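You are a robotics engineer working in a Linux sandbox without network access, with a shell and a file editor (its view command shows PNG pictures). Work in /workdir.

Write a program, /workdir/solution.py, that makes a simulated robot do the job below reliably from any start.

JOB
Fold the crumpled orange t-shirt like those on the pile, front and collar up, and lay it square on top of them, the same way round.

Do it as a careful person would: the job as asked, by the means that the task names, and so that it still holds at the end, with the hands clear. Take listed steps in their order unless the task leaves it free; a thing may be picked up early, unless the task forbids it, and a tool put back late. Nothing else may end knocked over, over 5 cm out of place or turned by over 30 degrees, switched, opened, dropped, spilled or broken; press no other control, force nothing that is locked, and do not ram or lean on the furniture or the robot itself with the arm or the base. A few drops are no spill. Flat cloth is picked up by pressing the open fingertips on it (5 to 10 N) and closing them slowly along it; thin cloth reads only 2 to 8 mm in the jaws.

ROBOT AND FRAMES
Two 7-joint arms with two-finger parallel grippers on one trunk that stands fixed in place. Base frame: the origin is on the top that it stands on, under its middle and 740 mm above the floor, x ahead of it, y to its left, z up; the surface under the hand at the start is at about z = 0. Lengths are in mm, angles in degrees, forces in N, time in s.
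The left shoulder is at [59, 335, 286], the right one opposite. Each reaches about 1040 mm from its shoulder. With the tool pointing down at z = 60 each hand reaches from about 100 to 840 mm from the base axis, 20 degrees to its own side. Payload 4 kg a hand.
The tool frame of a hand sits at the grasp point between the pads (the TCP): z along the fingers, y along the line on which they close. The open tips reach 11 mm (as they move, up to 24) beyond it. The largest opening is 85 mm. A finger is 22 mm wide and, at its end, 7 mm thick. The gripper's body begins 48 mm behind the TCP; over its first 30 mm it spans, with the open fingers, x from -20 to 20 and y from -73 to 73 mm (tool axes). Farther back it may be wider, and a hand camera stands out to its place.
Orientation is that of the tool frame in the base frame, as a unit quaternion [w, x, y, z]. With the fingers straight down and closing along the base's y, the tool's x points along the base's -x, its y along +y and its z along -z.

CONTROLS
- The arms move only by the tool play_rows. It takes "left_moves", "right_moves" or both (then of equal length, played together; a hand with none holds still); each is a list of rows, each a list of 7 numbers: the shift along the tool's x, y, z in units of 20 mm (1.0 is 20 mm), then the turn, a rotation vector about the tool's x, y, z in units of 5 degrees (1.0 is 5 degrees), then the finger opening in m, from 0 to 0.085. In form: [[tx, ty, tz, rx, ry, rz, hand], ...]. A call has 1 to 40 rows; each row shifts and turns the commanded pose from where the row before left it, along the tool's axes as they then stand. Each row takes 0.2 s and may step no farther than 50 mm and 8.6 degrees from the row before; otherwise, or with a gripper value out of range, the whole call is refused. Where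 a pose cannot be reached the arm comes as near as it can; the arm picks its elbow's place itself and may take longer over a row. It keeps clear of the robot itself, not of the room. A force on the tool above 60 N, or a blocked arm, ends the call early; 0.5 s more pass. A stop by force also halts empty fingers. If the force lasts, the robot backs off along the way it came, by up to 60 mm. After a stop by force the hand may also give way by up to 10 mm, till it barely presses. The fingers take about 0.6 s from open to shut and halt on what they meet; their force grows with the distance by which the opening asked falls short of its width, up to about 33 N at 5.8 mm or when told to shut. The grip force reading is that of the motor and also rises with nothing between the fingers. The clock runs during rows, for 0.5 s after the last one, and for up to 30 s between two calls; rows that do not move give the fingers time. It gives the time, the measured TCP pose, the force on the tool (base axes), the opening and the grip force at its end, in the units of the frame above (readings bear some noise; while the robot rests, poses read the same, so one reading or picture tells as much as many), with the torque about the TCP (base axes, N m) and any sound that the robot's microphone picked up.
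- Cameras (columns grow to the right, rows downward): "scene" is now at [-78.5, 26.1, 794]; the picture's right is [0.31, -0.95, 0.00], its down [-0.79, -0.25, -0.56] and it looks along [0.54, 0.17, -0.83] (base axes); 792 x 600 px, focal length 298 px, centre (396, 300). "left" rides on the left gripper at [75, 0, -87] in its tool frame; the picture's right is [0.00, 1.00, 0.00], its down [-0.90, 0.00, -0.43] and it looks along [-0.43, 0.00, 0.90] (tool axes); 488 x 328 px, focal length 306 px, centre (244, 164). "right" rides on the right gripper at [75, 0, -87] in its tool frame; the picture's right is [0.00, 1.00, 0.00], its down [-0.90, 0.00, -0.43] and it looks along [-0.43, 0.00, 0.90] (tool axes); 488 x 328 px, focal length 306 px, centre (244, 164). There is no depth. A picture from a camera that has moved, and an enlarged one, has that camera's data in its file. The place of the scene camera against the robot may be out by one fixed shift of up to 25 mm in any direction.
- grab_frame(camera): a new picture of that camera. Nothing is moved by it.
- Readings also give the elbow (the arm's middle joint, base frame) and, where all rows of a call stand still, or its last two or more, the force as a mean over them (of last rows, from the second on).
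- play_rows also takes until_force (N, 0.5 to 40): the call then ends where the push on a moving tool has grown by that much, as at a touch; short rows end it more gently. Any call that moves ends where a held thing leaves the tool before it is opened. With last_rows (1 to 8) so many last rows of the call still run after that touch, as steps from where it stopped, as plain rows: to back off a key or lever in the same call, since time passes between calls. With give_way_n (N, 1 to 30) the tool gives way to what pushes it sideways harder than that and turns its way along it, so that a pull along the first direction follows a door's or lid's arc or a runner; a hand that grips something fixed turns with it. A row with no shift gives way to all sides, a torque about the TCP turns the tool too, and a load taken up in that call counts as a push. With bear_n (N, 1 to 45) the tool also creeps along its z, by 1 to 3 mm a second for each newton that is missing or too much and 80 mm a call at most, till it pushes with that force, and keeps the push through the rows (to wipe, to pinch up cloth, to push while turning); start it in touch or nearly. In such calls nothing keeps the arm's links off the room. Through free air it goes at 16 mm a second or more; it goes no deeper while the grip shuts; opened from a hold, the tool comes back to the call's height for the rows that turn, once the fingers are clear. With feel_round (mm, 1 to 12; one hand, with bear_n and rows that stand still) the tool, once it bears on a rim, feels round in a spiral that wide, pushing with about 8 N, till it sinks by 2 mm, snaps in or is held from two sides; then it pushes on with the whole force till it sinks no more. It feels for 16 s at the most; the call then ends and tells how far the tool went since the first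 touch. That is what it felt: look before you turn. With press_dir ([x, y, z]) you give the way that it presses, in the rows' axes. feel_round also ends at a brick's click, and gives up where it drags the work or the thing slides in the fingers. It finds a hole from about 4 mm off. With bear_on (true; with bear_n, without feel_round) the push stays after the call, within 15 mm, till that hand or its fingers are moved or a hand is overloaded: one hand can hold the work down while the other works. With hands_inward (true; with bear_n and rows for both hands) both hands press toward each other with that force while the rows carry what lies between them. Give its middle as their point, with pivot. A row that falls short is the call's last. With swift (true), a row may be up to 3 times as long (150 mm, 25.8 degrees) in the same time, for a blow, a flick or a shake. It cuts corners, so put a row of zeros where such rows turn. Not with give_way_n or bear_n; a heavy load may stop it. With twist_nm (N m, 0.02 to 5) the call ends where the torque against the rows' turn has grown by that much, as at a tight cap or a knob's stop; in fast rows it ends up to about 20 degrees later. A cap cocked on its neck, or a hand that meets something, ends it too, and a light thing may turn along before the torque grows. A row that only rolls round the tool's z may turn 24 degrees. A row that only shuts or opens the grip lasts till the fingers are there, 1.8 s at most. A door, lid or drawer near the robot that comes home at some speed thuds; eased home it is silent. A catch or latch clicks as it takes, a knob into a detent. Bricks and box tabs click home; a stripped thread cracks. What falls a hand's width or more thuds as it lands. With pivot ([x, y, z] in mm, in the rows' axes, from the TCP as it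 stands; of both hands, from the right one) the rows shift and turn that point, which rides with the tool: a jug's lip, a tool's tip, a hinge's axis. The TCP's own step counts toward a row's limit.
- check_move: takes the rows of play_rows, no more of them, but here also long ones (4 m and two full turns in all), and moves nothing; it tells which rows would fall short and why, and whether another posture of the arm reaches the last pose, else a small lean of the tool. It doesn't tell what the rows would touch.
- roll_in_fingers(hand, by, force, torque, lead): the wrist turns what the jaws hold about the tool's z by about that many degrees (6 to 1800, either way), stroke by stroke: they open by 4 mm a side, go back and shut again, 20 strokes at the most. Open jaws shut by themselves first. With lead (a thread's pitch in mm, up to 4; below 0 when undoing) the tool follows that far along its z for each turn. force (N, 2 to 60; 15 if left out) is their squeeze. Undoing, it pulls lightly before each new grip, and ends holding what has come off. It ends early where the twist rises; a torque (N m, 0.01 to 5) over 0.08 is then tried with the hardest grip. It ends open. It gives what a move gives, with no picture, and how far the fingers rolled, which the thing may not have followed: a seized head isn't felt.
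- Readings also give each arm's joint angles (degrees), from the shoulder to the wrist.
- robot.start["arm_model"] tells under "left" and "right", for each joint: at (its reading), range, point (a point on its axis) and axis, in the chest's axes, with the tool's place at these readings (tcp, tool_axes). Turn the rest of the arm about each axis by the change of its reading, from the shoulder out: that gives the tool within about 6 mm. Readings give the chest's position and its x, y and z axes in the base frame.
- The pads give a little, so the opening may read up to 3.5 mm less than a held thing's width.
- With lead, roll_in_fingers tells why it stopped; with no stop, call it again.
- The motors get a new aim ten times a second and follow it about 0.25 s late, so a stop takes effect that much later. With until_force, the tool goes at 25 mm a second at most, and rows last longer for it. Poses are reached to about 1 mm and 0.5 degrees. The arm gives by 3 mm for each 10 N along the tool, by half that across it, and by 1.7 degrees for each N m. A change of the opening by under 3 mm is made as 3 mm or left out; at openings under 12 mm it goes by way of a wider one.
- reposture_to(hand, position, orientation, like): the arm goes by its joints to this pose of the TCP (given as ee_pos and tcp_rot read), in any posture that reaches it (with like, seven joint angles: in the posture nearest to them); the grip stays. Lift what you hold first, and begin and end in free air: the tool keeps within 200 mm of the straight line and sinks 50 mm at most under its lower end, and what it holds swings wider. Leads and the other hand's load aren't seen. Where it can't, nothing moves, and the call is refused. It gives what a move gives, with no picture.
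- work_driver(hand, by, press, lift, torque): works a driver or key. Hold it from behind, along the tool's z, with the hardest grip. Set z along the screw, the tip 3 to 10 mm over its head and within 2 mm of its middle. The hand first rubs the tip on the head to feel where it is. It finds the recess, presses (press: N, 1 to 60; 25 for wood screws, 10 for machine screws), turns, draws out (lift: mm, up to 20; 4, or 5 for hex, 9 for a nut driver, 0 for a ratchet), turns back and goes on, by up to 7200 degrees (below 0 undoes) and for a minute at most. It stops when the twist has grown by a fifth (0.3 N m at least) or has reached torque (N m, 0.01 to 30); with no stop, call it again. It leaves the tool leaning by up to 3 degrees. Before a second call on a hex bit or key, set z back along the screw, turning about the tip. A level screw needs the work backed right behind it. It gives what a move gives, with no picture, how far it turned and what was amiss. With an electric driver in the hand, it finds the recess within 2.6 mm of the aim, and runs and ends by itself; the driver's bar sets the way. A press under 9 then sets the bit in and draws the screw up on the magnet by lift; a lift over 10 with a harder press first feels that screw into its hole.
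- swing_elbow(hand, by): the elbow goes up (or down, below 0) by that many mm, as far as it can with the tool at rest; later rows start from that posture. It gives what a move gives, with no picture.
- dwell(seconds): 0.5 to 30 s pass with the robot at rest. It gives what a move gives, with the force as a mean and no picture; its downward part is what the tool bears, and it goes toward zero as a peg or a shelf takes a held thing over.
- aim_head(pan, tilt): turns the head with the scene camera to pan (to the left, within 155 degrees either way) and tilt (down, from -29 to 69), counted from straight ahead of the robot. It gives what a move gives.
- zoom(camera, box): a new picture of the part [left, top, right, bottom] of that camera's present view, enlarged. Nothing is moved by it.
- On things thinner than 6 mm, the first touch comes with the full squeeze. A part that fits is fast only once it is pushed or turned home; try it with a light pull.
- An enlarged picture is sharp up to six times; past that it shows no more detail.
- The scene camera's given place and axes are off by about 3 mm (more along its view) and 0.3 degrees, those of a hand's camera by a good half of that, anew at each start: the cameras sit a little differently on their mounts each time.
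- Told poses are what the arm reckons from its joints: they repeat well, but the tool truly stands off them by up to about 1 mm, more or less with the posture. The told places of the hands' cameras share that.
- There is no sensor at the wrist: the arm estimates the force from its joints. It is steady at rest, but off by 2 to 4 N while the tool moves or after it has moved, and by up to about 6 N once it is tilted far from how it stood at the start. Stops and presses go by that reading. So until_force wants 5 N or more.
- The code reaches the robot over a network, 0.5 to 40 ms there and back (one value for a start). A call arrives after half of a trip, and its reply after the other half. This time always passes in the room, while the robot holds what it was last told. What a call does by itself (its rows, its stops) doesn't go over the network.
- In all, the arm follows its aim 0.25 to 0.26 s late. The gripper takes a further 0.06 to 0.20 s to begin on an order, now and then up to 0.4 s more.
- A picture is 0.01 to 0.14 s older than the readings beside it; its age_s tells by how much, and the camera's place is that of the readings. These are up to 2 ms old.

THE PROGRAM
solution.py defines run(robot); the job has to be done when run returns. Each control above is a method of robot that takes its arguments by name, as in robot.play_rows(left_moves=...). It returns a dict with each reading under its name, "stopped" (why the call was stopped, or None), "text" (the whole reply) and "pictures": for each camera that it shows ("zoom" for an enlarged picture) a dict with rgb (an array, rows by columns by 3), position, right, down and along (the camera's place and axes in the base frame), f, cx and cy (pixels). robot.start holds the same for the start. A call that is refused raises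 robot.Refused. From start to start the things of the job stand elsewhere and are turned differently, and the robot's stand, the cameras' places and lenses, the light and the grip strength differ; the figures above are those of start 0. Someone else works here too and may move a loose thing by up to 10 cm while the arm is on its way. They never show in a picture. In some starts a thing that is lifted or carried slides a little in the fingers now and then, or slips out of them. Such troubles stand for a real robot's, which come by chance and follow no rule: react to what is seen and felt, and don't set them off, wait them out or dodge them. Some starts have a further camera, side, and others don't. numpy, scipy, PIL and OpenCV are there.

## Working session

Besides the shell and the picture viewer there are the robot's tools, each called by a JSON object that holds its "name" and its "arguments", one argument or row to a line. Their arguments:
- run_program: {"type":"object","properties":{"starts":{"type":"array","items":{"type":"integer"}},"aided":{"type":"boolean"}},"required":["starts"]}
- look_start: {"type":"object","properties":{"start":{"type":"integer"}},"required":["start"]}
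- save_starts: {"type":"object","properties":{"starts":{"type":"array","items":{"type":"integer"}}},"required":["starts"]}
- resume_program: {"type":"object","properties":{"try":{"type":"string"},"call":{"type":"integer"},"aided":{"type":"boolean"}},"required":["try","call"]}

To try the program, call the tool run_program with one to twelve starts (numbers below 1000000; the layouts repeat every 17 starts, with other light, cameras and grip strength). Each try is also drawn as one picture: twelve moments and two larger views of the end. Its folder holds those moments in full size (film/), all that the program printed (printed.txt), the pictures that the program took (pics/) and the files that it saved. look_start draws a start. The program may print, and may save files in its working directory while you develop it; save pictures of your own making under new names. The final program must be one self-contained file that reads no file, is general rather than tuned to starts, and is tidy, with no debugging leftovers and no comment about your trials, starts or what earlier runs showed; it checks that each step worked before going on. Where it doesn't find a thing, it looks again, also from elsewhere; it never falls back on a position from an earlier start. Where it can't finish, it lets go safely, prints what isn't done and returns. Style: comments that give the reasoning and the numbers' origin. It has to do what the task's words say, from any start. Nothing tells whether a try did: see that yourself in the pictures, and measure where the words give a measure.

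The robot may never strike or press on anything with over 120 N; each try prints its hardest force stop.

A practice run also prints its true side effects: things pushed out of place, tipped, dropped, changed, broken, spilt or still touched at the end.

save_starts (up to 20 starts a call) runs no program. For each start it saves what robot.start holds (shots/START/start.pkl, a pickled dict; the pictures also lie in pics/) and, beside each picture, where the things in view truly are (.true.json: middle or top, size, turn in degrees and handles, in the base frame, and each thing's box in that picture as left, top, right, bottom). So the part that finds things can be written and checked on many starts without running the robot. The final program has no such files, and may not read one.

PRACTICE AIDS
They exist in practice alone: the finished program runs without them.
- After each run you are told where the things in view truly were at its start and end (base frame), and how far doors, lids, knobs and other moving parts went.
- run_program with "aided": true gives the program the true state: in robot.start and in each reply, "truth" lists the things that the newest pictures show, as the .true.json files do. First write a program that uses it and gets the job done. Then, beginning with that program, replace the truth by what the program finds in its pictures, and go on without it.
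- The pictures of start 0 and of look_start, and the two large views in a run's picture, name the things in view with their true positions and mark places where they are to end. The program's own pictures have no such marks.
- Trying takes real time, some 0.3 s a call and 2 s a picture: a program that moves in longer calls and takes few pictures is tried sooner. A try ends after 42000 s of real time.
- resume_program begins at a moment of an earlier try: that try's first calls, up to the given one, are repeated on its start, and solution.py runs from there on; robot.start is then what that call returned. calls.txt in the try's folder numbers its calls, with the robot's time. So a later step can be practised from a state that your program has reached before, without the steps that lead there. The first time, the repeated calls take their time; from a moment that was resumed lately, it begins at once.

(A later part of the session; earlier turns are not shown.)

View /workdir/dev/m.png

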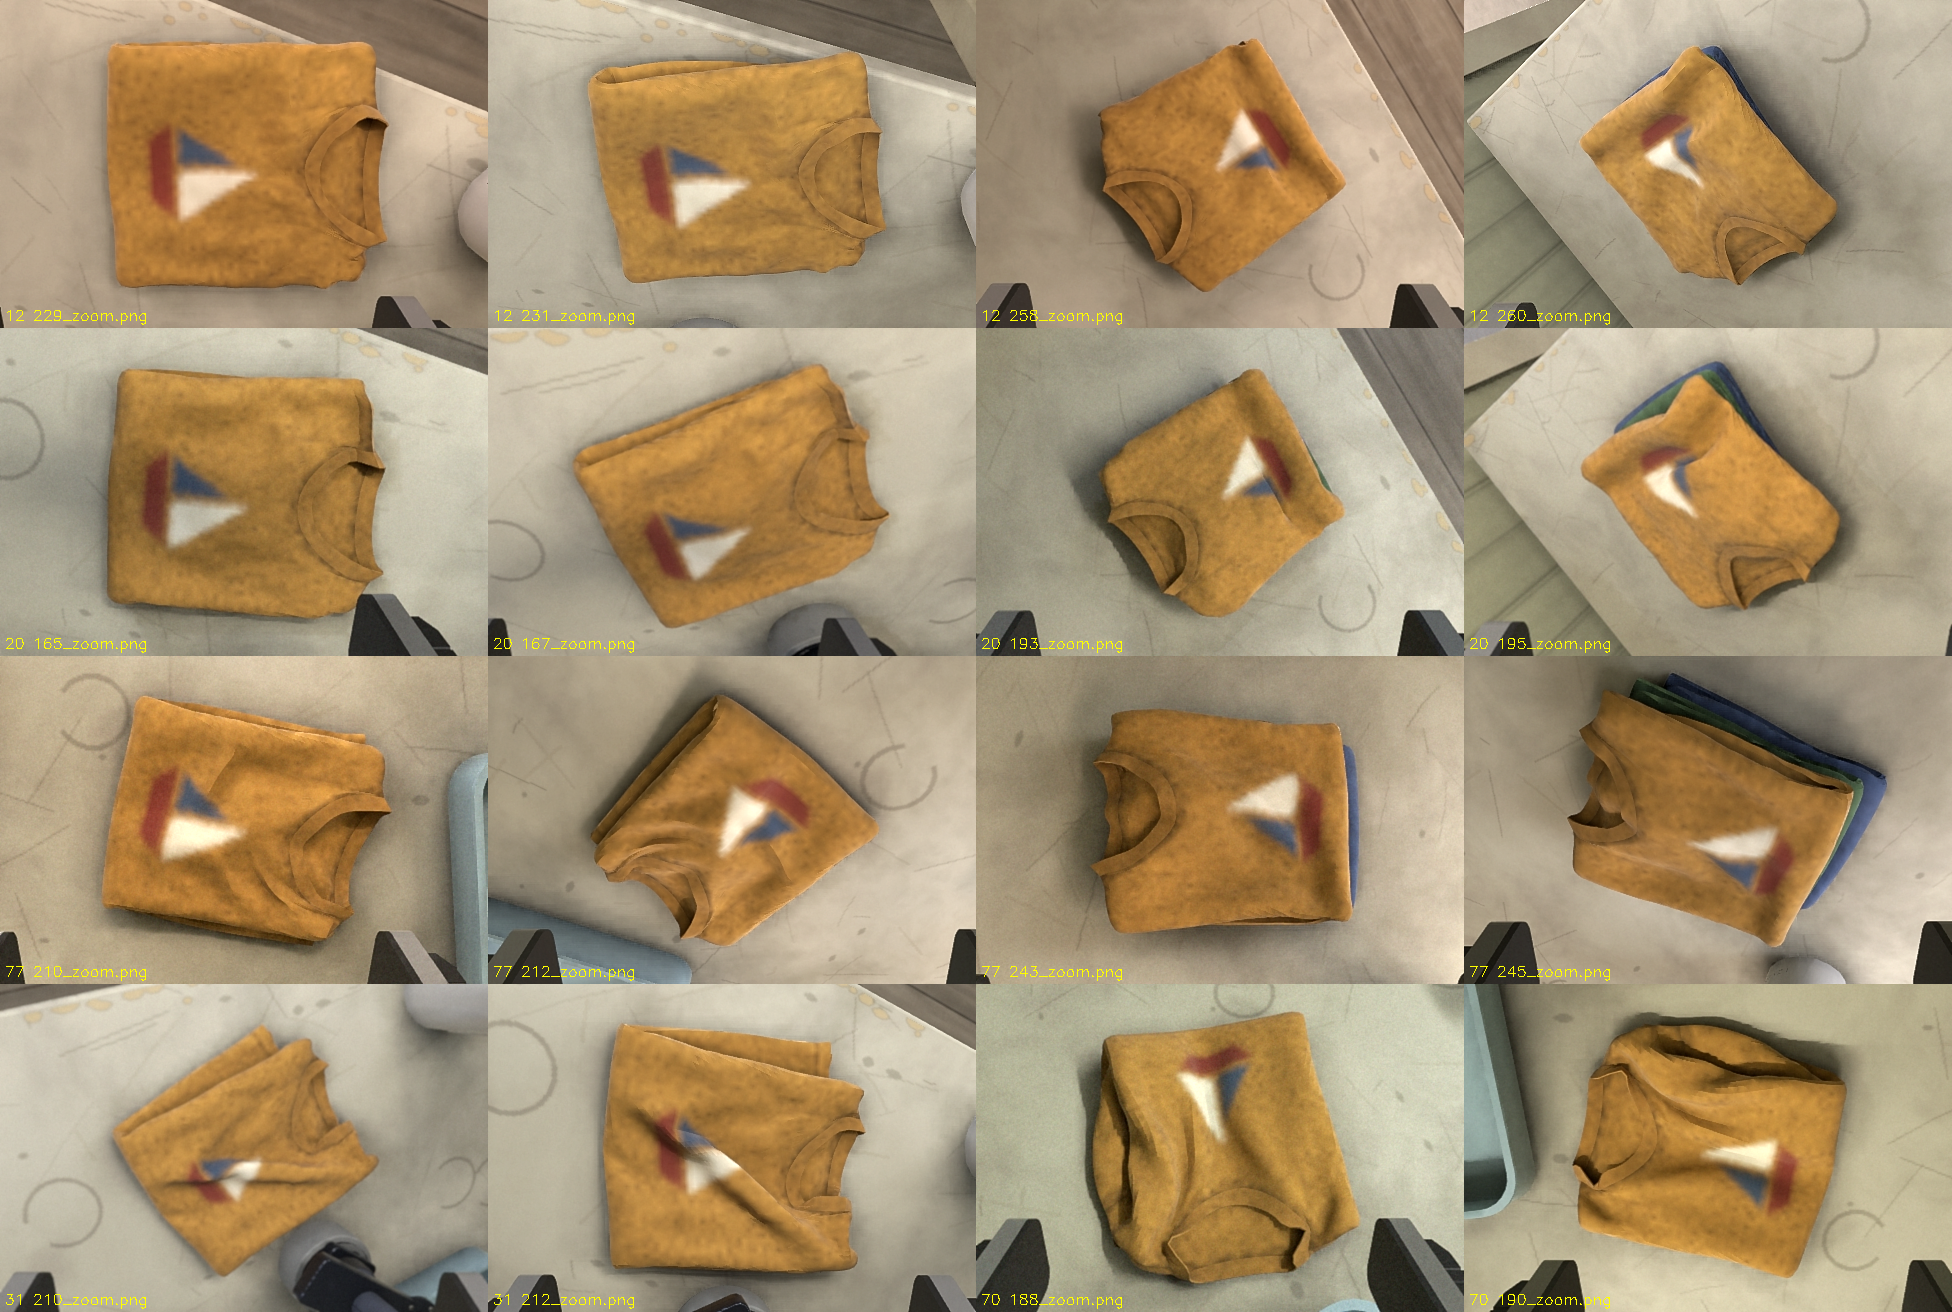

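```bash
cd /workdir/runs; for k in 18 24 27 31; do echo "## $k"; grep -m1 ^layout 026_start$k/log.txt | cut -c1-200; awk "/do \['tow'\]/{p=1} p&&/squared/{print} /do \['half'\]/{q=1} q{print} q&&/== step/{exit}" 026_start$k/log.txt | grep -v " pic \|thing\|approach\|straighten" | cut -c1-260; done; echo; grep -B4 "fell short" 026_start31/log.txt | cut -c1-260 | head -8;  grep -B7 "fell short" 026_start77/log.txt | cut -c1-260 | head -9
```

```text
## 18
layout {'shift': array([0., 0.]), 'side': 1, 'flat': array([266.,  40., 334.]), 'drags': {'left': array([336., 565., 194.]), 'right': array([154.,  61., 300.])}, 'spread': array([175., 306., 250.]), '
   squared [array([264.,  40., 335.]), array([187., 427.]), np.float64(9.0)]
-- do ['half'] t=459.1 rating 6.6
   aim left [267. 215.   2. 515.  -8.  -2.  60.] moved 2
   aim right [386. 173.   2. 335. -15.   1.  60.] moved -3
#208 [3746s t=474.7 cpu0.0] pinch4  [283,242,23] F[0,0,4] o60.5 g1 q[26,33,14,138,-32,21,-138] | [403,200,24] F[2,0,3] o60.5 g0 q[51,66,0,48,-13,74,-72]
#209 [3777s t=476.6 cpu0.0] pinch7  [271,216,28] F[1,2,6] o12.3 g0 q[32,32,13,138,-34,21,-142] | [392,175,28] F[4,2,6] o11.2 g2 q[50,62,0,58,-13,69,-70]
#210 [3812s t=478.1 cpu0.0] pinch1  [271,215,28] F[1,0,7] o4.4 g35 q[32,32,14,138,-34,21,-142] | [392,174,28] F[2,2,7] o4.4 g35 q[50,62,0,58,-13,69,-70]
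#211 [3888s t=481.8 cpu0.0] lead17  [151,-40,114] F[1,0,-2] o4.4 g35 q[109,46,69,110,-53,75,-175] | [261,-115,95] F[-1,2,0] o4.0 g35 q[32,32,-2,115,-15,54,-48]
Trying again: a move ended early: a hand fell short
#212 [3900s t=482.5 cpu0.0] let_go1  [151,-39,114] F[1,0,-2] o4.4 g35 q[109,46,69,110,-53,75,-175] | [261,-115,95] F[0,3,0] o4.0 g34 q[32,32,-2,115,-15,54,-48]
#213 [3920s t=483.8 cpu0.0] let_go1  [150,-39,112] F[0,0,-1] o39.6 g0 q[109,46,68,111,-53,75,-174] | [261,-115,94] F[0,2,0] o39.3 g0 q[32,32,-2,115,-15,54,-48]
#214 [3927s t=484.6 cpu0.0] let_go2  [151,-39,120] F[0,1,-1] o39.6 g0 q[109,46,69,110,-52,76,-175] | [260,-115,129] F[1,2,0] o39.3 g0 q[32,28,-2,114,-14,60,-49]
while letting go: a move ended early: a hand fell short
## 24
layout {'shift': array([0., 0.]), 'side': 1, 'flat': array([266.,  40., 334.]), 'drags': {'left': array([336., 565., 194.]), 'right': array([154.,  61., 300.])}, 'spread': array([175., 306., 250.]), '
   squared [array([264.,  30., 334.]), array([184., 425.]), np.float64(10.0)]
-- do ['half'] t=369.8 rating 6.5
   aim left [273. 211.   2. 514.  -8.  -1.  60.] moved -3
   aim right [387. 162.   2. 334. -15.   2.  60.] moved -2
#167 [2659s t=384.5 cpu0.0] pinch4  [289,240,22] F[0,1,5] o60.4 g0 q[26,33,13,137,-30,21,-140] | [405,189,24] F[0,-1,4] o61.2 g0 q[56,65,15,52,-27,74,-64]
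#168 [2685s t=386.4 cpu0.0] pinch7  [278,212,28] F[2,3,6] o12.4 g1 q[31,32,12,137,-32,21,-144] | [393,163,29] F[1,1,6] o12.4 g1 q[56,61,15,62,-27,69,-62]
#169 [2778s t=391.9 cpu0.0] pinch1  [278,211,28] F[0,0,7] o6.4 g8 q[31,32,12,138,-32,21,-143] | [392,162,29] F[-1,-1,7] o4.0 g26 q[56,61,15,62,-27,70,-62]
#170 [2834s t=395.1 cpu0.0] lead16  [198,53,171] F[-1,0,0] o4.0 g25 q[121,42,89,118,-38,73,-175] | [312,-6,171] F[1,1,-1] o4.0 g26 q[54,24,16,106,-23,56,-52]
Trying again: a move ended early: a hand fell short
#171 [2845s t=395.8 cpu0.0] let_go2  [198,54,162] F[0,0,-1] o4.0 g26 q[120,43,87,118,-39,71,-175] | [313,-7,145] F[1,-1,2] o4.0 g25 q[54,26,15,108,-24,52,-50]
while letting go: a move ended early: a hand fell short
#172 [2858s t=397.0 cpu0.0] let_go1  [198,53,161] F[-1,0,0] o39.2 g0 q[120,43,87,118,-39,71,-175] | [313,-6,144] F[1,0,2] o38.8 g0 q[54,27,15,108,-24,52,-50]
#173 [2867s t=397.9 cpu0.0] let_go1  [198,54,165] F[-1,0,0] o39.2 g0 q[120,42,88,118,-39,72,-175] | [313,-6,164] F[0,1,0] o38.8 g0 q[54,25,16,106,-23,55,-52]
## 27
layout {'shift': array([0., 0.]), 'side': 1, 'flat': array([266.,  40., 334.]), 'drags': {'left': array([336., 565., 194.]), 'right': array([189.,  19., 306.])}, 'spread': array([175., 306., 250.]), '
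   squared [array([256.,  24., 328.]), array([190., 417.]), np.float64(12.0)]
-- do ['half'] t=365.9 rating 7.6
   aim left [277. 192.   2. 508.  -9.  -1.  60.] moved -2
   aim right [402. 140.   2. 328.  -9.  -1.  60.] moved -8
#163 [2671s t=378.2 cpu0.0] pinch4  [296,218,23] F[-2,-2,6] o60.8 g2 q[22,34,2,134,-14,20,-155] | [422,166,22] F[0,0,3] o60.5 g0 q[56,62,13,59,-19,67,-73]
#164 [2699s t=380.2 cpu0.0] pinch7  [281,192,28] F[2,3,6] o11.5 g3 q[28,33,2,134,-15,22,-159] | [408,143,27] F[2,3,5] o12.3 g1 q[56,58,13,67,-19,64,-71]
#165 [2799s t=385.7 cpu0.0] pinch1  [281,192,28] F[2,1,6] o5.9 g20 q[28,32,2,134,-16,21,-159] | [407,142,28] F[0,0,7] o3.6 g43 q[56,58,13,66,-19,64,-71]
#166 [2845s t=388.7 cpu0.0] lead16  [189,52,185] F[0,-2,-2] o4.8 g43 q[123,43,92,116,-38,77,-175] | [295,-44,167] F[-1,2,-1] o3.1 g43 q[50,20,13,112,-20,53,-57]
Trying again: a move ended early: a hand fell short
#167 [2854s t=389.4 cpu0.0] let_go2  [190,52,184] F[1,-3,-3] o4.8 g43 q[123,43,92,116,-38,76,-175] | [296,-43,142] F[-1,2,2] o3.1 g43 q[49,23,12,114,-22,49,-55]
while letting go: a move ended early: a hand fell short
#168 [2867s t=390.6 cpu0.0] let_go1  [190,52,184] F[-2,-1,-1] o38.9 g0 q[123,43,92,116,-38,76,-175] | [297,-44,141] F[0,0,0] o39.2 g0 q[49,23,12,114,-22,48,-54]
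#169 [2873s t=391.4 cpu0.0] let_go1  [190,52,184] F[-2,-1,-1] o38.9 g0 q[123,43,92,116,-38,76,-175] | [296,-45,165] F[-1,0,-1] o39.2 g0 q[50,20,13,113,-21,52,-57]
## 31
layout {'shift': array([0., 0.]), 'side': 1, 'flat': array([224.,  -9., 324.]), 'drags': {'left': array([280., 530., 200.]), 'right': array([154., -16., 306.])}, 'spread': array([175., 299., 240.]), '
   squared [array([266.,  71., 323.]), array([191., 421.]), np.float64(9.0)]
-- do ['half'] t=360.1 rating 11.3
   aim left [307. 240.   2. 323.  -6.  -2.  60.] moved 2
   aim right [419. 176.   2. 323. -21.   9.  60.] moved -7
#160 [2586s t=365.8 cpu0.0] pinch4  [327,265,22] F[1,-1,4] o60.3 g1 q[12,34,2,133,-12,19,39] | [443,196,24] F[1,0,4] o60.3 g0 q[46,70,6,43,-27,78,-72]
#161 [2614s t=367.7 cpu0.0] pinch7  [310,241,28] F[3,1,6] o11.9 g1 q[17,32,2,135,-14,19,35] | [428,175,28] F[2,1,7] o11.6 g2 q[46,65,6,53,-27,73,-69]
#162 [2713s t=373.3 cpu0.0] pinch1  [310,240,28] F[3,0,7] o6.4 g13 q[17,32,2,135,-14,19,35] | [428,174,28] F[1,2,7] o4.9 g29 q[46,65,6,53,-27,73,-69]
#163 [2786s t=377.1 cpu0.0] lead16  [88,-58,48] F[2,0,2] o4.9 g28 q[65,36,-10,120,-26,26,-13] | [198,-144,43] F[0,2,0] o4.3 g29 q[26,40,0,128,-31,43,-34]
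#164 [2820s t=379.8 cpu0.0] release7  [56,-99,116] F[1,0,0] o15.7 g0 q[74,29,-5,111,-23,39,-25] | [167,-184,112] F[1,0,0] o15.7 g0 q[24,25,3,134,-25,52,-36]

#240 pic left cpu0.1 own [[334, 417, 2], [242, 461, 1], [61, 242, 13], [496, 224, 9]] neck [270.0, 98.0, 11.0] open 0.62 top 35.0 corners [[237, 508, 2], [58, 255, 2], [280, 97, 13], [498, 236, 2]]
   hem None print
-- do ['spread'] t=528.1 rating 4.1
#241 [4096s t=532.7 cpu0.7] approach13  [487,227,120] F[1,-2,0] o39.1 g0 q[11,31,-2,102,0,48,46] | [77,244,144] F[0,0,0] o39.1 g0 q[96,35,20,95,-34,39,-117]
Trying again: a move ended early: a hand fell short
--
#252 pic left cpu0.1 own [[334, 417, 2], [242, 461, 1], [61, 242, 13], [496, 224, 9]] neck [270.0, 98.0, 11.0] open 0.62 top 35.0 corners [[237, 508, 2], [58, 255, 2], [280, 97, 13], [498, 236, 2]]
   hem None print
#91 [1276s t=223.0 cpu0.0] stretch9  [509,177,417] F[0,-4,0] o3.6 g21 q[46,4,14,91,25,64,-44] | [578,-275,412] F[0,2,-3] o3.6 g7 q[61,6,36,105,54,47,-69]
#92 [1331s t=227.2 cpu0.0] lead18  [130,108,35] F[3,-2,0] o3.2 g21 q[69,31,4,136,-15,24,-56] | [211,-355,32] F[0,2,0] o3.6 g7 q[3,38,23,138,-24,35,30]
#93 [1353s t=229.1 cpu0.0] release7  [96,101,105] F[-1,0,0] o16.4 g0 q[79,18,7,134,-12,39,-66] | [178,-362,102] F[0,1,1] o16.4 g0 q[8,22,33,141,-13,46,24]
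== step after call 93 things [(array([408., 386.]), 721), (array([  69., -500.]), 400)] ['tip', 'spread', 'spread']
#94 [1354s t=231.3 cpu0.1] straighten0  [96,101,105] F[-1,0,0] o16.4 g0 q[79,18,7,133,-12,39,-66] | [178,-362,101] F[0,1,0] o16.4 g0 q[-17,21,1,140,-1,44,6]
#95 [1357s t=234.6 cpu0.2] look_at13  [322,-68,500] F[1,0,0] o84.8 g0 q[63,10,9,63,-2,88,2] | [240,-325,163] F[0,0,-1] o30.4 g0 q[-11,10,-7,130,-3,57,9]
#96 [1359s t=236.4 cpu0.0] look_at13  [324,-68,501] F[0,-1,0] o84.8 g0 q[61,12,9,61,-6,91,4] | [294,-212,232] F[0,0,-2] o52.4 g0 q[18,2,-29,123,20,61,-32]
Trying again: a move ended early: a hand fell short
```

```bash
cd /workdir/dev; ls; wc -l src/*; cat src/a_*.py src/b_*.py src/c_*.py
```

```text
aims.py
build.sh
dbg.py
drift.py
e1.py
e10.py
e11.py
e12.py
e2.py
e3.py
e4.py
e5.py
e6.py
e7.py
e8.py
e9.py
fake.py
feet.py
folds.py
gaps.py
k1.py
k2.py
k3.py
keep
kin.py
last.sh
lays.py
lib0.py
lib1.py
lib2.py
load.py
log.txt
m.png
m0.png
m1.png
m2.png
masks.py
meas.py
mont.py
o.png
o0.txt
o2.txt
off.py
ortho.py
pick.py
pinches.py
s1.py
show.sh
sil.py
src
src_019
src_021
src_022
src_023
src_024
src_025
src_026
steps.py
stereo.py
strips.py
sub.py
sum.sh
sum2.sh
t1.py
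t10.py
t11.py
t12.py
t13.py
t14.py
t15.py
t16.py
t17.py
t2.py
t3.py
t4.py
t5.py
t6.py
t7.py
t8.py
t8all.sh
t9.py
why.py
z2.py
zooms.py
   98 src/a_geom.py
  194 src/b_arm.py
  142 src/c_robot.py
  146 src/d_view.py
  142 src/e_room.py
  313 src/f_plan.py
  145 src/g_shirt.py
  292 src/h_hands.py
  254 src/i_job.py
 1726 total
"""Fold a crumpled t-shirt with two arms and lay it square on its pile.

Lengths are in mm and angles in degrees, in the robot's base frame.
"""
from contextlib import suppress

import cv2
import numpy as np
from scipy import ndimage
from scipy.spatial.transform import Rotation

HANDS = ('left', 'right')
OTHER = {'left': 'right', 'right': 'left'}


class Trouble(Exception):
    """A step did not work; the caller lets go, looks again and starts over."""


# ---------------------------------------------------------------- geometry
# A frame is (x, y, turn) on the table.  A pose is seven numbers: the point
# between the fingertips (3), the bearing in which the hand camera stands out,
# the tilt of the fingers from straight down (a vector, 2) and the opening.

def unit(angle):
    return np.stack([np.cos(np.radians(angle)), np.sin(np.radians(angle))], -1)


def bearing(v):
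    return np.degrees(np.arctan2(v[..., 1], v[..., 0]))


def wrap(angle, period=360):
    return (angle + period / 2) % period - period / 2


def length(v):
    return np.sqrt(dot(v, v))


def dot(a, b):
    return np.einsum('...i,...i->...', a, b)


def at(xy, z):
    xy = np.asarray(xy, float)
    return np.concatenate([xy, np.broadcast_to(z, xy.shape[:-1])[..., None]], -1)


def turned(v, angle):
    v, (c, s) = np.asarray(v, float), np.moveaxis(unit(angle), -1, 0)
    return np.stack([c * v[..., 0] - s * v[..., 1], s * v[..., 0] + c * v[..., 1]], -1)


def to_world(frame, xy):
    return frame[..., :2] + turned(xy, frame[..., 2])


def to_local(frame, xy):
    return turned(xy - frame[..., :2], -frame[..., 2])


def pose(xy, z, camera, tilt=(0, 0), opening=0):
    return np.array([*xy, z, camera, *tilt, opening], float)


def placed(frame, local):
    """Poses given in a frame, as poses in the base frame."""
    xy = to_world(frame, local[..., :2])
    out = np.array(np.broadcast_to(local, xy.shape[:-1] + (7,)))
    out[..., :2], out[..., 4:6] = xy, turned(local[..., 4:6], frame[..., 2])
    out[..., 3] += frame[..., 2]
    return out


def changed(old, shift=(0, 0), z=None, opening=None):
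    new = old.copy()
    new[:2] += shift
    new[2] = old[2] if z is None else z
    new[6] = old[6] if opening is None else opening
    return new


def grid(*axes):
    return np.stack(np.meshgrid(*axes, indexing='ij'), -1).reshape(-1, len(axes)).astype(float)


def border(corners, step):
    """Points along a closed polygon, at most `step` apart."""
    corners = np.asarray(corners, float)
    return np.concatenate([np.linspace(a, b, int(length(b - a) // step) + 1, endpoint=False)
                           for a, b in zip(corners, np.roll(corners, -1, 0))])


def box(half_x, y0, y1):
    return np.array([(-half_x, y0), (half_x, y0), (half_x, y1), (-half_x, y1)], float)


# --------------------------------------------------------------- arm model
# Shoulders and link lengths are those of the robot's arm model.  Each arm is
# kept in an upright plane, elbow up, and is wrapped in balls for clearance.
SHOULDER = {'left': np.array([60., 330, 286]), 'right': np.array([60., -330, 286])}
SENSE = {'left': -1, 'right': 1}       # the left arm's joints turn the other way round
UPPER_ARM, FOREARM, WRIST_TO_TCP = 421, 314, 310
CAMERA_AT = np.array([75., 0, -87])
BALLS = np.array([50, 50, 50, 48, 48, 48, 46, 45, 40, 26, 26, 28, 28, 18, 18], float)
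STRAY = np.array([7, 14, 20, 14, 7] + [0] * 10)    # the elbow does not quite keep to that plane
ELBOW, WRIST, FINGERS = 2, 5, 13       # the numbers of their balls
POSTS = ((60, 330, 50, 330), (60, -330, 50, 330), (0, 0, 42, 200), (-40, 0, 40, 900))  # x, y, radius, top
SHELF_HEIGHT, SHELF_DEPTH = 775, 195   # room left for what hangs on a wall above the work
LIMIT = 9                      # each term of the strain reaches this at its hard limit


def tip_length(opening):
    """The fingertips swing forward as they close: 11 mm past the TCP open, 24 mm shut."""
    return np.interp(opening, [20, 40, 60, 85], [24, 22.8, 19, 11])


def tool_axes(poses):
    tilt = np.radians(poses[..., 4:6])
    size = length(tilt)
    z = at(tilt * np.sinc(size / np.pi)[..., None], -np.cos(size))
    level = at(unit(poses[..., 3]), 0)
    x = level - (dot(level, z) / (1 + np.cos(size)))[..., None] * (z - [0, 0, 1])
    return x, np.cross(z, x), z


def tool_frame(poses):
    """TCP and rotation matrix of poses."""
    x, y, z = tool_axes(poses)
    return poses[..., :3] - tip_length(poses[..., 6:]) * z, np.stack([x, y, z], -1)


def heading(hand, point):
    return bearing(point[..., :2] - SHOULDER[hand][:2])


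def roll_of(hand, poses):
    """The camera's bearing, counted from the arm's heading.  The wrist's stop lies at about half a turn."""
    return poses[..., 3] - heading(hand, poses)


def around(hand, angle, radius):
    return SHOULDER[hand][:2] + unit(angle) * np.asarray(radius)[..., None]


def excess(value, easy, hard):
    """0 up to the easy value, LIMIT at the hard one, and steep beyond that."""
    share = np.maximum((value - easy) / (hard - easy), 0)
    return LIMIT * (share ** 2 + 10 * np.maximum(share - 1, 0))


def posture(hand, poses):
    """Balls round the arm, strain on its joints, and the direction of its forearm with its three bends."""
    x, y, z = tool_axes(poses)
    tcp = poses[..., :3] - tip_length(poses[..., 6:]) * z
    wrist = tcp - WRIST_TO_TCP * z
    line = wrist - SHOULDER[hand]
    reach, radius = length(line), length(line[..., :2]) + 1e-6
    cosine = (UPPER_ARM ** 2 + reach ** 2 - FOREARM ** 2) / (2 * UPPER_ARM * reach)
    rise = np.arctan2(line[..., 2], radius) + np.arccos(np.clip(cosine, -1, 1))
    upper = at(line[..., :2] * (np.cos(rise) / radius)[..., None], np.sin(rise))
    elbow = SHOULDER[hand] + UPPER_ARM * upper
    fore = (wrist - elbow) / length(wrist - elbow)[..., None]
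    bends = np.degrees([np.pi / 2 - rise, np.arccos(np.clip(dot(upper, fore), -1, 1)),
                        np.arccos(np.clip(dot(fore, z), -1, 1))])
    roll = np.degrees(np.arctan2(dot(fore, y), dot(fore, x)))
    # The joint ranges allow a reach of 243 to 735, a wrist bend of 117 and a
    # roll of 175.  A straight wrist, or one above the shoulder, is singular, and
    # an upper arm that leans back does not follow when the hand swings round.
    strain = (excess(reach, 700, 730) + excess(reach, 292, 258) + excess(radius, 140, 70) + excess(bends[0], 10, -15)
              + excess(bends[2], 102, 115) + excess(bends[2], 25, 0) + excess(abs(roll), 150, 175)
              + excess(z[..., 2] - fore[..., 2], -.1, .3))
    knuckle, finger = (18 + poses[..., 6:] / 3) * y, (8 + poses[..., 6:] / 2) * y
    balls = np.stack([elbow - 280 * upper, elbow - 140 * upper, elbow, elbow + 105 * fore, elbow + 210 * fore, wrist,
                      tcp - 225 * z, tcp - 150 * z, tcp - 95 * z, tcp - 50 * z + knuckle, tcp - 50 * z - knuckle,
                      tcp - 100 * z + 72 * x + 22 * y, tcp - 100 * z + 72 * x - 22 * y, tcp + finger, tcp - finger], -2)
    return balls, strain, (fore, bends)


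def joint_angles(hand, goal):
    """The seven joints' angles at a pose, with the arm in its upright plane."""
    balls, _, (fore, (shoulder, elbow, wrist)) = posture(hand, goal)
    x, y, z = tool_axes(goal)
    turn, sign = heading(hand, balls[WRIST]), SENSE[hand]
    normal = at(unit(turn + 90), 0)
    twist, roll = np.degrees(np.arctan2([z @ normal, fore @ y], [z @ np.cross(normal, fore), fore @ x]))
    return np.array([sign * turn, shoulder, 0, elbow, -sign * twist, wrist, sign * roll])


def strain_of(hand, poses, walls):
    """Balls and strain of poses, counting the walls, the table and the robot's own posts."""
    balls, strain, _ = posture(hand, poses)
    height = balls[..., 2]
    gap = height - BALLS + 15                       # the table is the best known of them
    gap[..., FINGERS:] = np.inf                     # and the fingers are meant to touch it
    for normal, offset in walls:
        to_wall = offset - balls[..., :2] @ normal - BALLS - STRAY
        to_shelf = np.maximum(to_wall - SHELF_DEPTH, SHELF_HEIGHT - height - BALLS) + 20
        gap = np.minimum(gap, np.minimum(to_wall, to_shelf))
    for x, y, radius, top in POSTS:
        first = WRIST + 1 if y == SHOULDER[hand][1] else 0
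        to_post = length(at(balls[..., :2] - (x, y), np.maximum(height - top, 0))) - BALLS - radius
        gap[..., first:] = np.minimum(gap, to_post)[..., first:]
    return balls, strain + excess(gap.min(-1), 50, 5)


def crowding(balls, others):
    """Strain from the nearness of the two arms."""
    balls, others, radii = (part.astype(np.float32) for part in (balls, others, BALLS + STRAY))
    square = (dot(balls, balls)[..., :, None] + dot(others, others)[..., None, :]
              - 2 * balls @ np.swapaxes(others, -1, -2))
    gap = np.sqrt(np.maximum(square, 0)) - (radii[:, None] + radii)
    return excess(gap.reshape(*gap.shape[:-2], -1).min(-1), 45, 5)


def with_tilts(poses, tilts):
    out = np.array(np.broadcast_to(poses[..., None, :], poses.shape[:-1] + (tilts.shape[-2], 7)))
    out[..., 4:6] += tilts
    return out


def eased(hand, poses, walls, keep, over=None):
    """Each pose with the `keep` extra tilts that suit the arm best; their balls and their strain.

    Fingers that are to pinch come down from the poses `over` these.  They may tip
    only about the line on which they close, so that both still meet the table.
    """
    if over is not None:
        amounts = np.array([0, 7, -7, 14, -14, 22, -22])
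        tilts, price = amounts[:, None] * unit(poses[..., 3:4]), (amounts / 14) ** 2
    else:
        amounts = np.array([(0, 0), (15, 0), (30, 0), (45, 0), (58, 0), (-15, 0), (-30, 0),
                            (0, 18), (0, -18), (30, 25), (30, -25)])
        tilts, price = turned(amounts, heading(hand, poses)[..., None]), (length(amounts) / 40) ** 2
    options = with_tilts(poses, tilts)
    balls, strain = strain_of(hand, options, walls)
    if over is not None:
        strain = np.maximum(strain, strain_of(hand, with_tilts(over, tilts), walls)[1])
    best = (*np.indices(strain.shape[:-1] + (keep,))[:-1], np.argsort(strain + price)[..., :keep])
    return options[best], balls[best], (strain + price)[best]


TILTS = np.array(sorted((t for t in grid(*[np.arange(-64, 65, 8)] * 2) if length(t) < 66), key=length))
TILT_CHANGE = (length(TILTS[:, None] - TILTS) / 16) ** 2


def relieved(tracks, walls, still, exact):
    """Tilt the hands along their tracks so that the arms reach and keep clear.

    The tilts are chosen for a whole track at once (dynamic programming), one arm
    after the other.  Returns the tracks and the worst strain left on them.
    """
    tracks, moving = dict(tracks), [h for h in HANDS if h not in still]
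    options = {h: with_tilts(tracks[h], TILTS) for h in moving}
    fits = {h: strain_of(h, options[h], walls) for h in moving}
    for turn, hand in enumerate(moving + moving[:-1]):
        balls, strain = fits[hand]
        if turn or len(moving) == 1:
            strain = strain + crowding(balls, posture(OTHER[hand], tracks[OTHER[hand]])[0][:, None])
        cost = strain + (length(TILTS) / 40) ** 2
        cost[0, 1:] = 1e9
        cost[-1, 1:] += 1e9 * exact
        total, came = cost[0], []
        for row in cost[1:]:
            through = total + TILT_CHANGE
            came.append(through.argmin(1))
            total = through.min(1) + row
        choice = [total.argmin()]
        for back in came[::-1]:
            choice.insert(0, back[choice[0]])
        tilt = TILTS[choice]
        tilt[1:-1] = (tilt[:-2] + 2 * tilt[1:-1] + tilt[2:]) / 4
        tracks[hand] = options[hand][:, 0].copy()
        tracks[hand][:, 4:6] += tilt
    fits = {h: strain_of(h, tracks[h], walls) for h in HANDS}
    strain = np.maximum(np.max([fits[h][1] for h in moving], 0), crowding(fits['left'][0], fits['right'][0]))
    return tracks, strain[1:].max() - max(strain[0] - LIMIT / 2, 0)   # a way out of a tight spot is allowed


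def paced(tracks, step, turn=8.):
    """Resample both tracks so that no row shifts by more than `step` or turns by more than `turn`."""
    effort = 1e-6
    for track in tracks.values():
        tcp, axes = tool_frame(track)
        angle = np.degrees(Rotation.from_matrix(np.swapaxes(axes[:-1], 1, 2) @ axes[1:]).magnitude())
        effort = np.maximum(effort, np.maximum(length(np.diff(tcp, axis=0)) / step, angle / turn))
    clock = np.r_[0, np.cumsum(effort)]
    times = np.linspace(0, clock[-1], int(clock[-1]) + 2)
    return {h: np.stack([np.interp(times, clock, column) for column in track.T], 1) for h, track in tracks.items()}


# ------------------------------------------------------------------ motion
CLEAR = 95        # fingertip height for travel: above the pile, the heap and a low basket
OPEN = 85


def lookout(hand, angle, radius, z, lean):
    """An open hand that points and looks away from its shoulder."""
    return pose(around(hand, angle, radius), z, angle, unit(angle) * lean, OPEN)


AT_REST = {hand: lookout(hand, 0, 390, 250, 0) for hand in HANDS}     # far from each other and from any joint's limit


class Arms:
    """Moves the two hands through poses and checks that they got there."""

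    def __init__(self, robot):
        self.robot, self.walls, self.pose = robot, [], {}
        self.reading = robot.start
        for hand in HANDS:
            opening = self.reading[hand + '_opening']
            self.pose[hand] = pose((0, 0), 0, 0, opening=min(opening, OPEN) if opening > 15 else 0)
        self.take(robot.start)

    def measured(self, hand):
        w, x, y, z = self.reading[hand + '_tcp_rot']
        return np.array(self.reading[hand + '_ee_pos'], float), Rotation.from_quat([x, y, z, w]).as_matrix()

    def take(self, reply):
        """Note a reply; the poses then are the measured ones."""
        self.reading = reply
        for hand in HANDS:
            tcp, axes = self.measured(hand)
            x, z, opening = axes[:, 0], axes[:, 2], self.pose[hand][6]
            level = x + x[2] / (1 - z[2]) * (z - [0, 0, 1])
            tip = tcp + tip_length(opening) * z
            camera = heading(hand, tip) + SENSE[hand] * reply[hand + '_joint angles'][6]     # tells which way the wrist has rolled
            camera += wrap(bearing(level) - camera)
            tilt = unit(bearing(z)) * np.degrees(np.arccos(min(-z[2], 1)))
            self.pose[hand] = pose(tip[:2], tip[2], camera, tilt, opening)

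    def play(self, tracks, **options):
        """Play poses, one to a row."""
        for first in range(0, len(next(iter(tracks.values()))), 40):
            moves = {}
            for hand, track in tracks.items():
                track = np.array(track[first:first + 40])
                tcp, axes = (np.concatenate([[now], rest]) for now, rest in zip(self.measured(hand), tool_frame(track)))
                back = np.swapaxes(axes[:-1], 1, 2)
                shift = (back @ np.diff(tcp, axis=0)[..., None])[..., 0]
                turn = Rotation.from_matrix(back @ axes[1:]).as_rotvec(degrees=True)
                moves[hand + '_moves'] = np.c_[shift / 20, turn / 5, np.clip(track[:, 6], 0, OPEN) / 1000].tolist()
                self.pose[hand] = track[-1]
            aims = dict(self.pose)
            try:
                self.take(self.robot.play_rows(**moves, **options))
            except self.robot.Refused as refusal:
                self.take(self.reading)
                raise Trouble(f'a move was refused: {refusal}')
            if options:
                return bool(self.reading['stopped'])
            if self.reading['stopped'] or any(length(aims[h][:3] - self.pose[h][:3]) > 15 for h in tracks):
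                raise Trouble(f"a move ended early: {self.reading['stopped'] or 'a hand fell short'}")

    def plan(self, ways, step, exact=False):
        """Rows through the given poses, and their worst strain."""
        count = len(next(iter(ways.values())))
        tracks = {h: np.array([self.pose[h], *ways.get(h, [self.pose[h]] * count)]) for h in HANDS}
        for track in tracks.values():
            track[:, 3] = np.unwrap(track[:, 3], period=360)
        tracks, strain = relieved(paced(tracks, 45, 12), self.walls, [h for h in HANDS if h not in ways], exact)
        return {h: track[1:] for h, track in paced(tracks, step).items() if h in ways}, strain

    def move(self, ways, step=46, **options):
        """Go through poses; the openings change evenly on the way."""
        tracks, strain = self.plan(ways, step)
        if strain > 2 * LIMIT:
            raise Trouble('the arms cannot follow a move')
        return self.play(tracks, **options)

    def swing(self, hand, goal, pull=0):
        """A way for an empty hand: up and round its own shoulder, drawn in by the share `pull` on the way."""
        start = changed(self.pose[hand], z=max(self.pose[hand][2], CLEAR - 5))
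        share = np.linspace(0, 1, 7)
        course = np.array([heading(hand, p) for p in (start, goal)])
        radius = np.array([length(p[:2] - SHOULDER[hand][:2]) for p in (start, goal)])
        way = np.linspace(start, goal, 7)
        angle = np.interp(share, (0, 1), course)
        way[:, :2] = around(hand, angle, np.interp(share, (0, 1), radius) * (1 - pull * np.sin(np.pi * share)))
        way[:, 3] = angle + np.interp(share, (0, 1), (roll_of(hand, start), wrap(roll_of(hand, goal))))
        way[:, 2] += 250 * max(pull, 0) * np.sin(np.pi * share)
        return list(way)

    def travel(self, goals, detour=True):
        """Bring empty hands to poses, if need be one after the other or by a detour."""
        self.level_elbows(self.pose, AT_REST)
        best = None
        for pull, first in [(p, f) for f in (None, *goals) for p in (0, .25, -.2)]:
            ways = {h: self.swing(h, goal, pull) for h, goal in goals.items()}
            if first:
                ways = {h: way + way[-1:] * 7 if h == first else way[:1] * 7 + way for h, way in ways.items()}
            tracks, strain = self.plan(ways, 46, exact=True)
            if best is None or strain < best[1] - 1:
                best = tracks, strain
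            if strain < LIMIT / 2:
                break
        if best[1] > LIMIT and detour:
            self.travel(AT_REST, False)
            return self.travel(goals, False)
        if best[1] > 2 * LIMIT:
            raise Trouble('no free way for the hands')
        count = len(next(iter(best[0].values())))
        for rows in np.array_split(np.arange(count), count // 18 + 1):
            self.play({h: track[rows] for h, track in best[0].items()})
            self.level_elbows(self.pose)

    def straighten(self, hand, goal):
        """Go to a pose by the joints, ending with the arm in its upright plane."""
        tcp, axes = tool_frame(changed(goal, opening=self.pose[hand][6]))
        x, y, z, w = Rotation.from_matrix(axes).as_quat()
        try:
            self.take(self.robot.reposture_to(hand=hand, position=tcp.tolist(), orientation=np.array([w, x, y, z]).tolist(),
                                              like=joint_angles(hand, goal).tolist()))
        except self.robot.Refused as refusal:
            raise Trouble(f'an arm could not be straightened: {refusal}')

    def level_elbows(self, *places):
        """An elbow lags whenever its hand swings round, and the lags would add up.

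        It is brought back into its plane at the first of these places where that works.
        """
        for place, hand in ((place, hand) for place in places for hand in HANDS):
            off = length(self.reading[hand + '_elbow'] - posture(hand, self.pose[hand])[0][ELBOW])
            if off > 40 or abs(self.reading[hand + '_joint angles'][2]) > 35:
                with suppress(Trouble):            # too near the other arm: it is done at the next stop
                    self.straighten(hand, place[hand])

    def holds(self, hand):
        """Shut and empty, the jaws read 0; the thinnest tuft of cloth keeps them 0.3 mm apart."""
        return self.reading[hand + '_opening'] > .15
```

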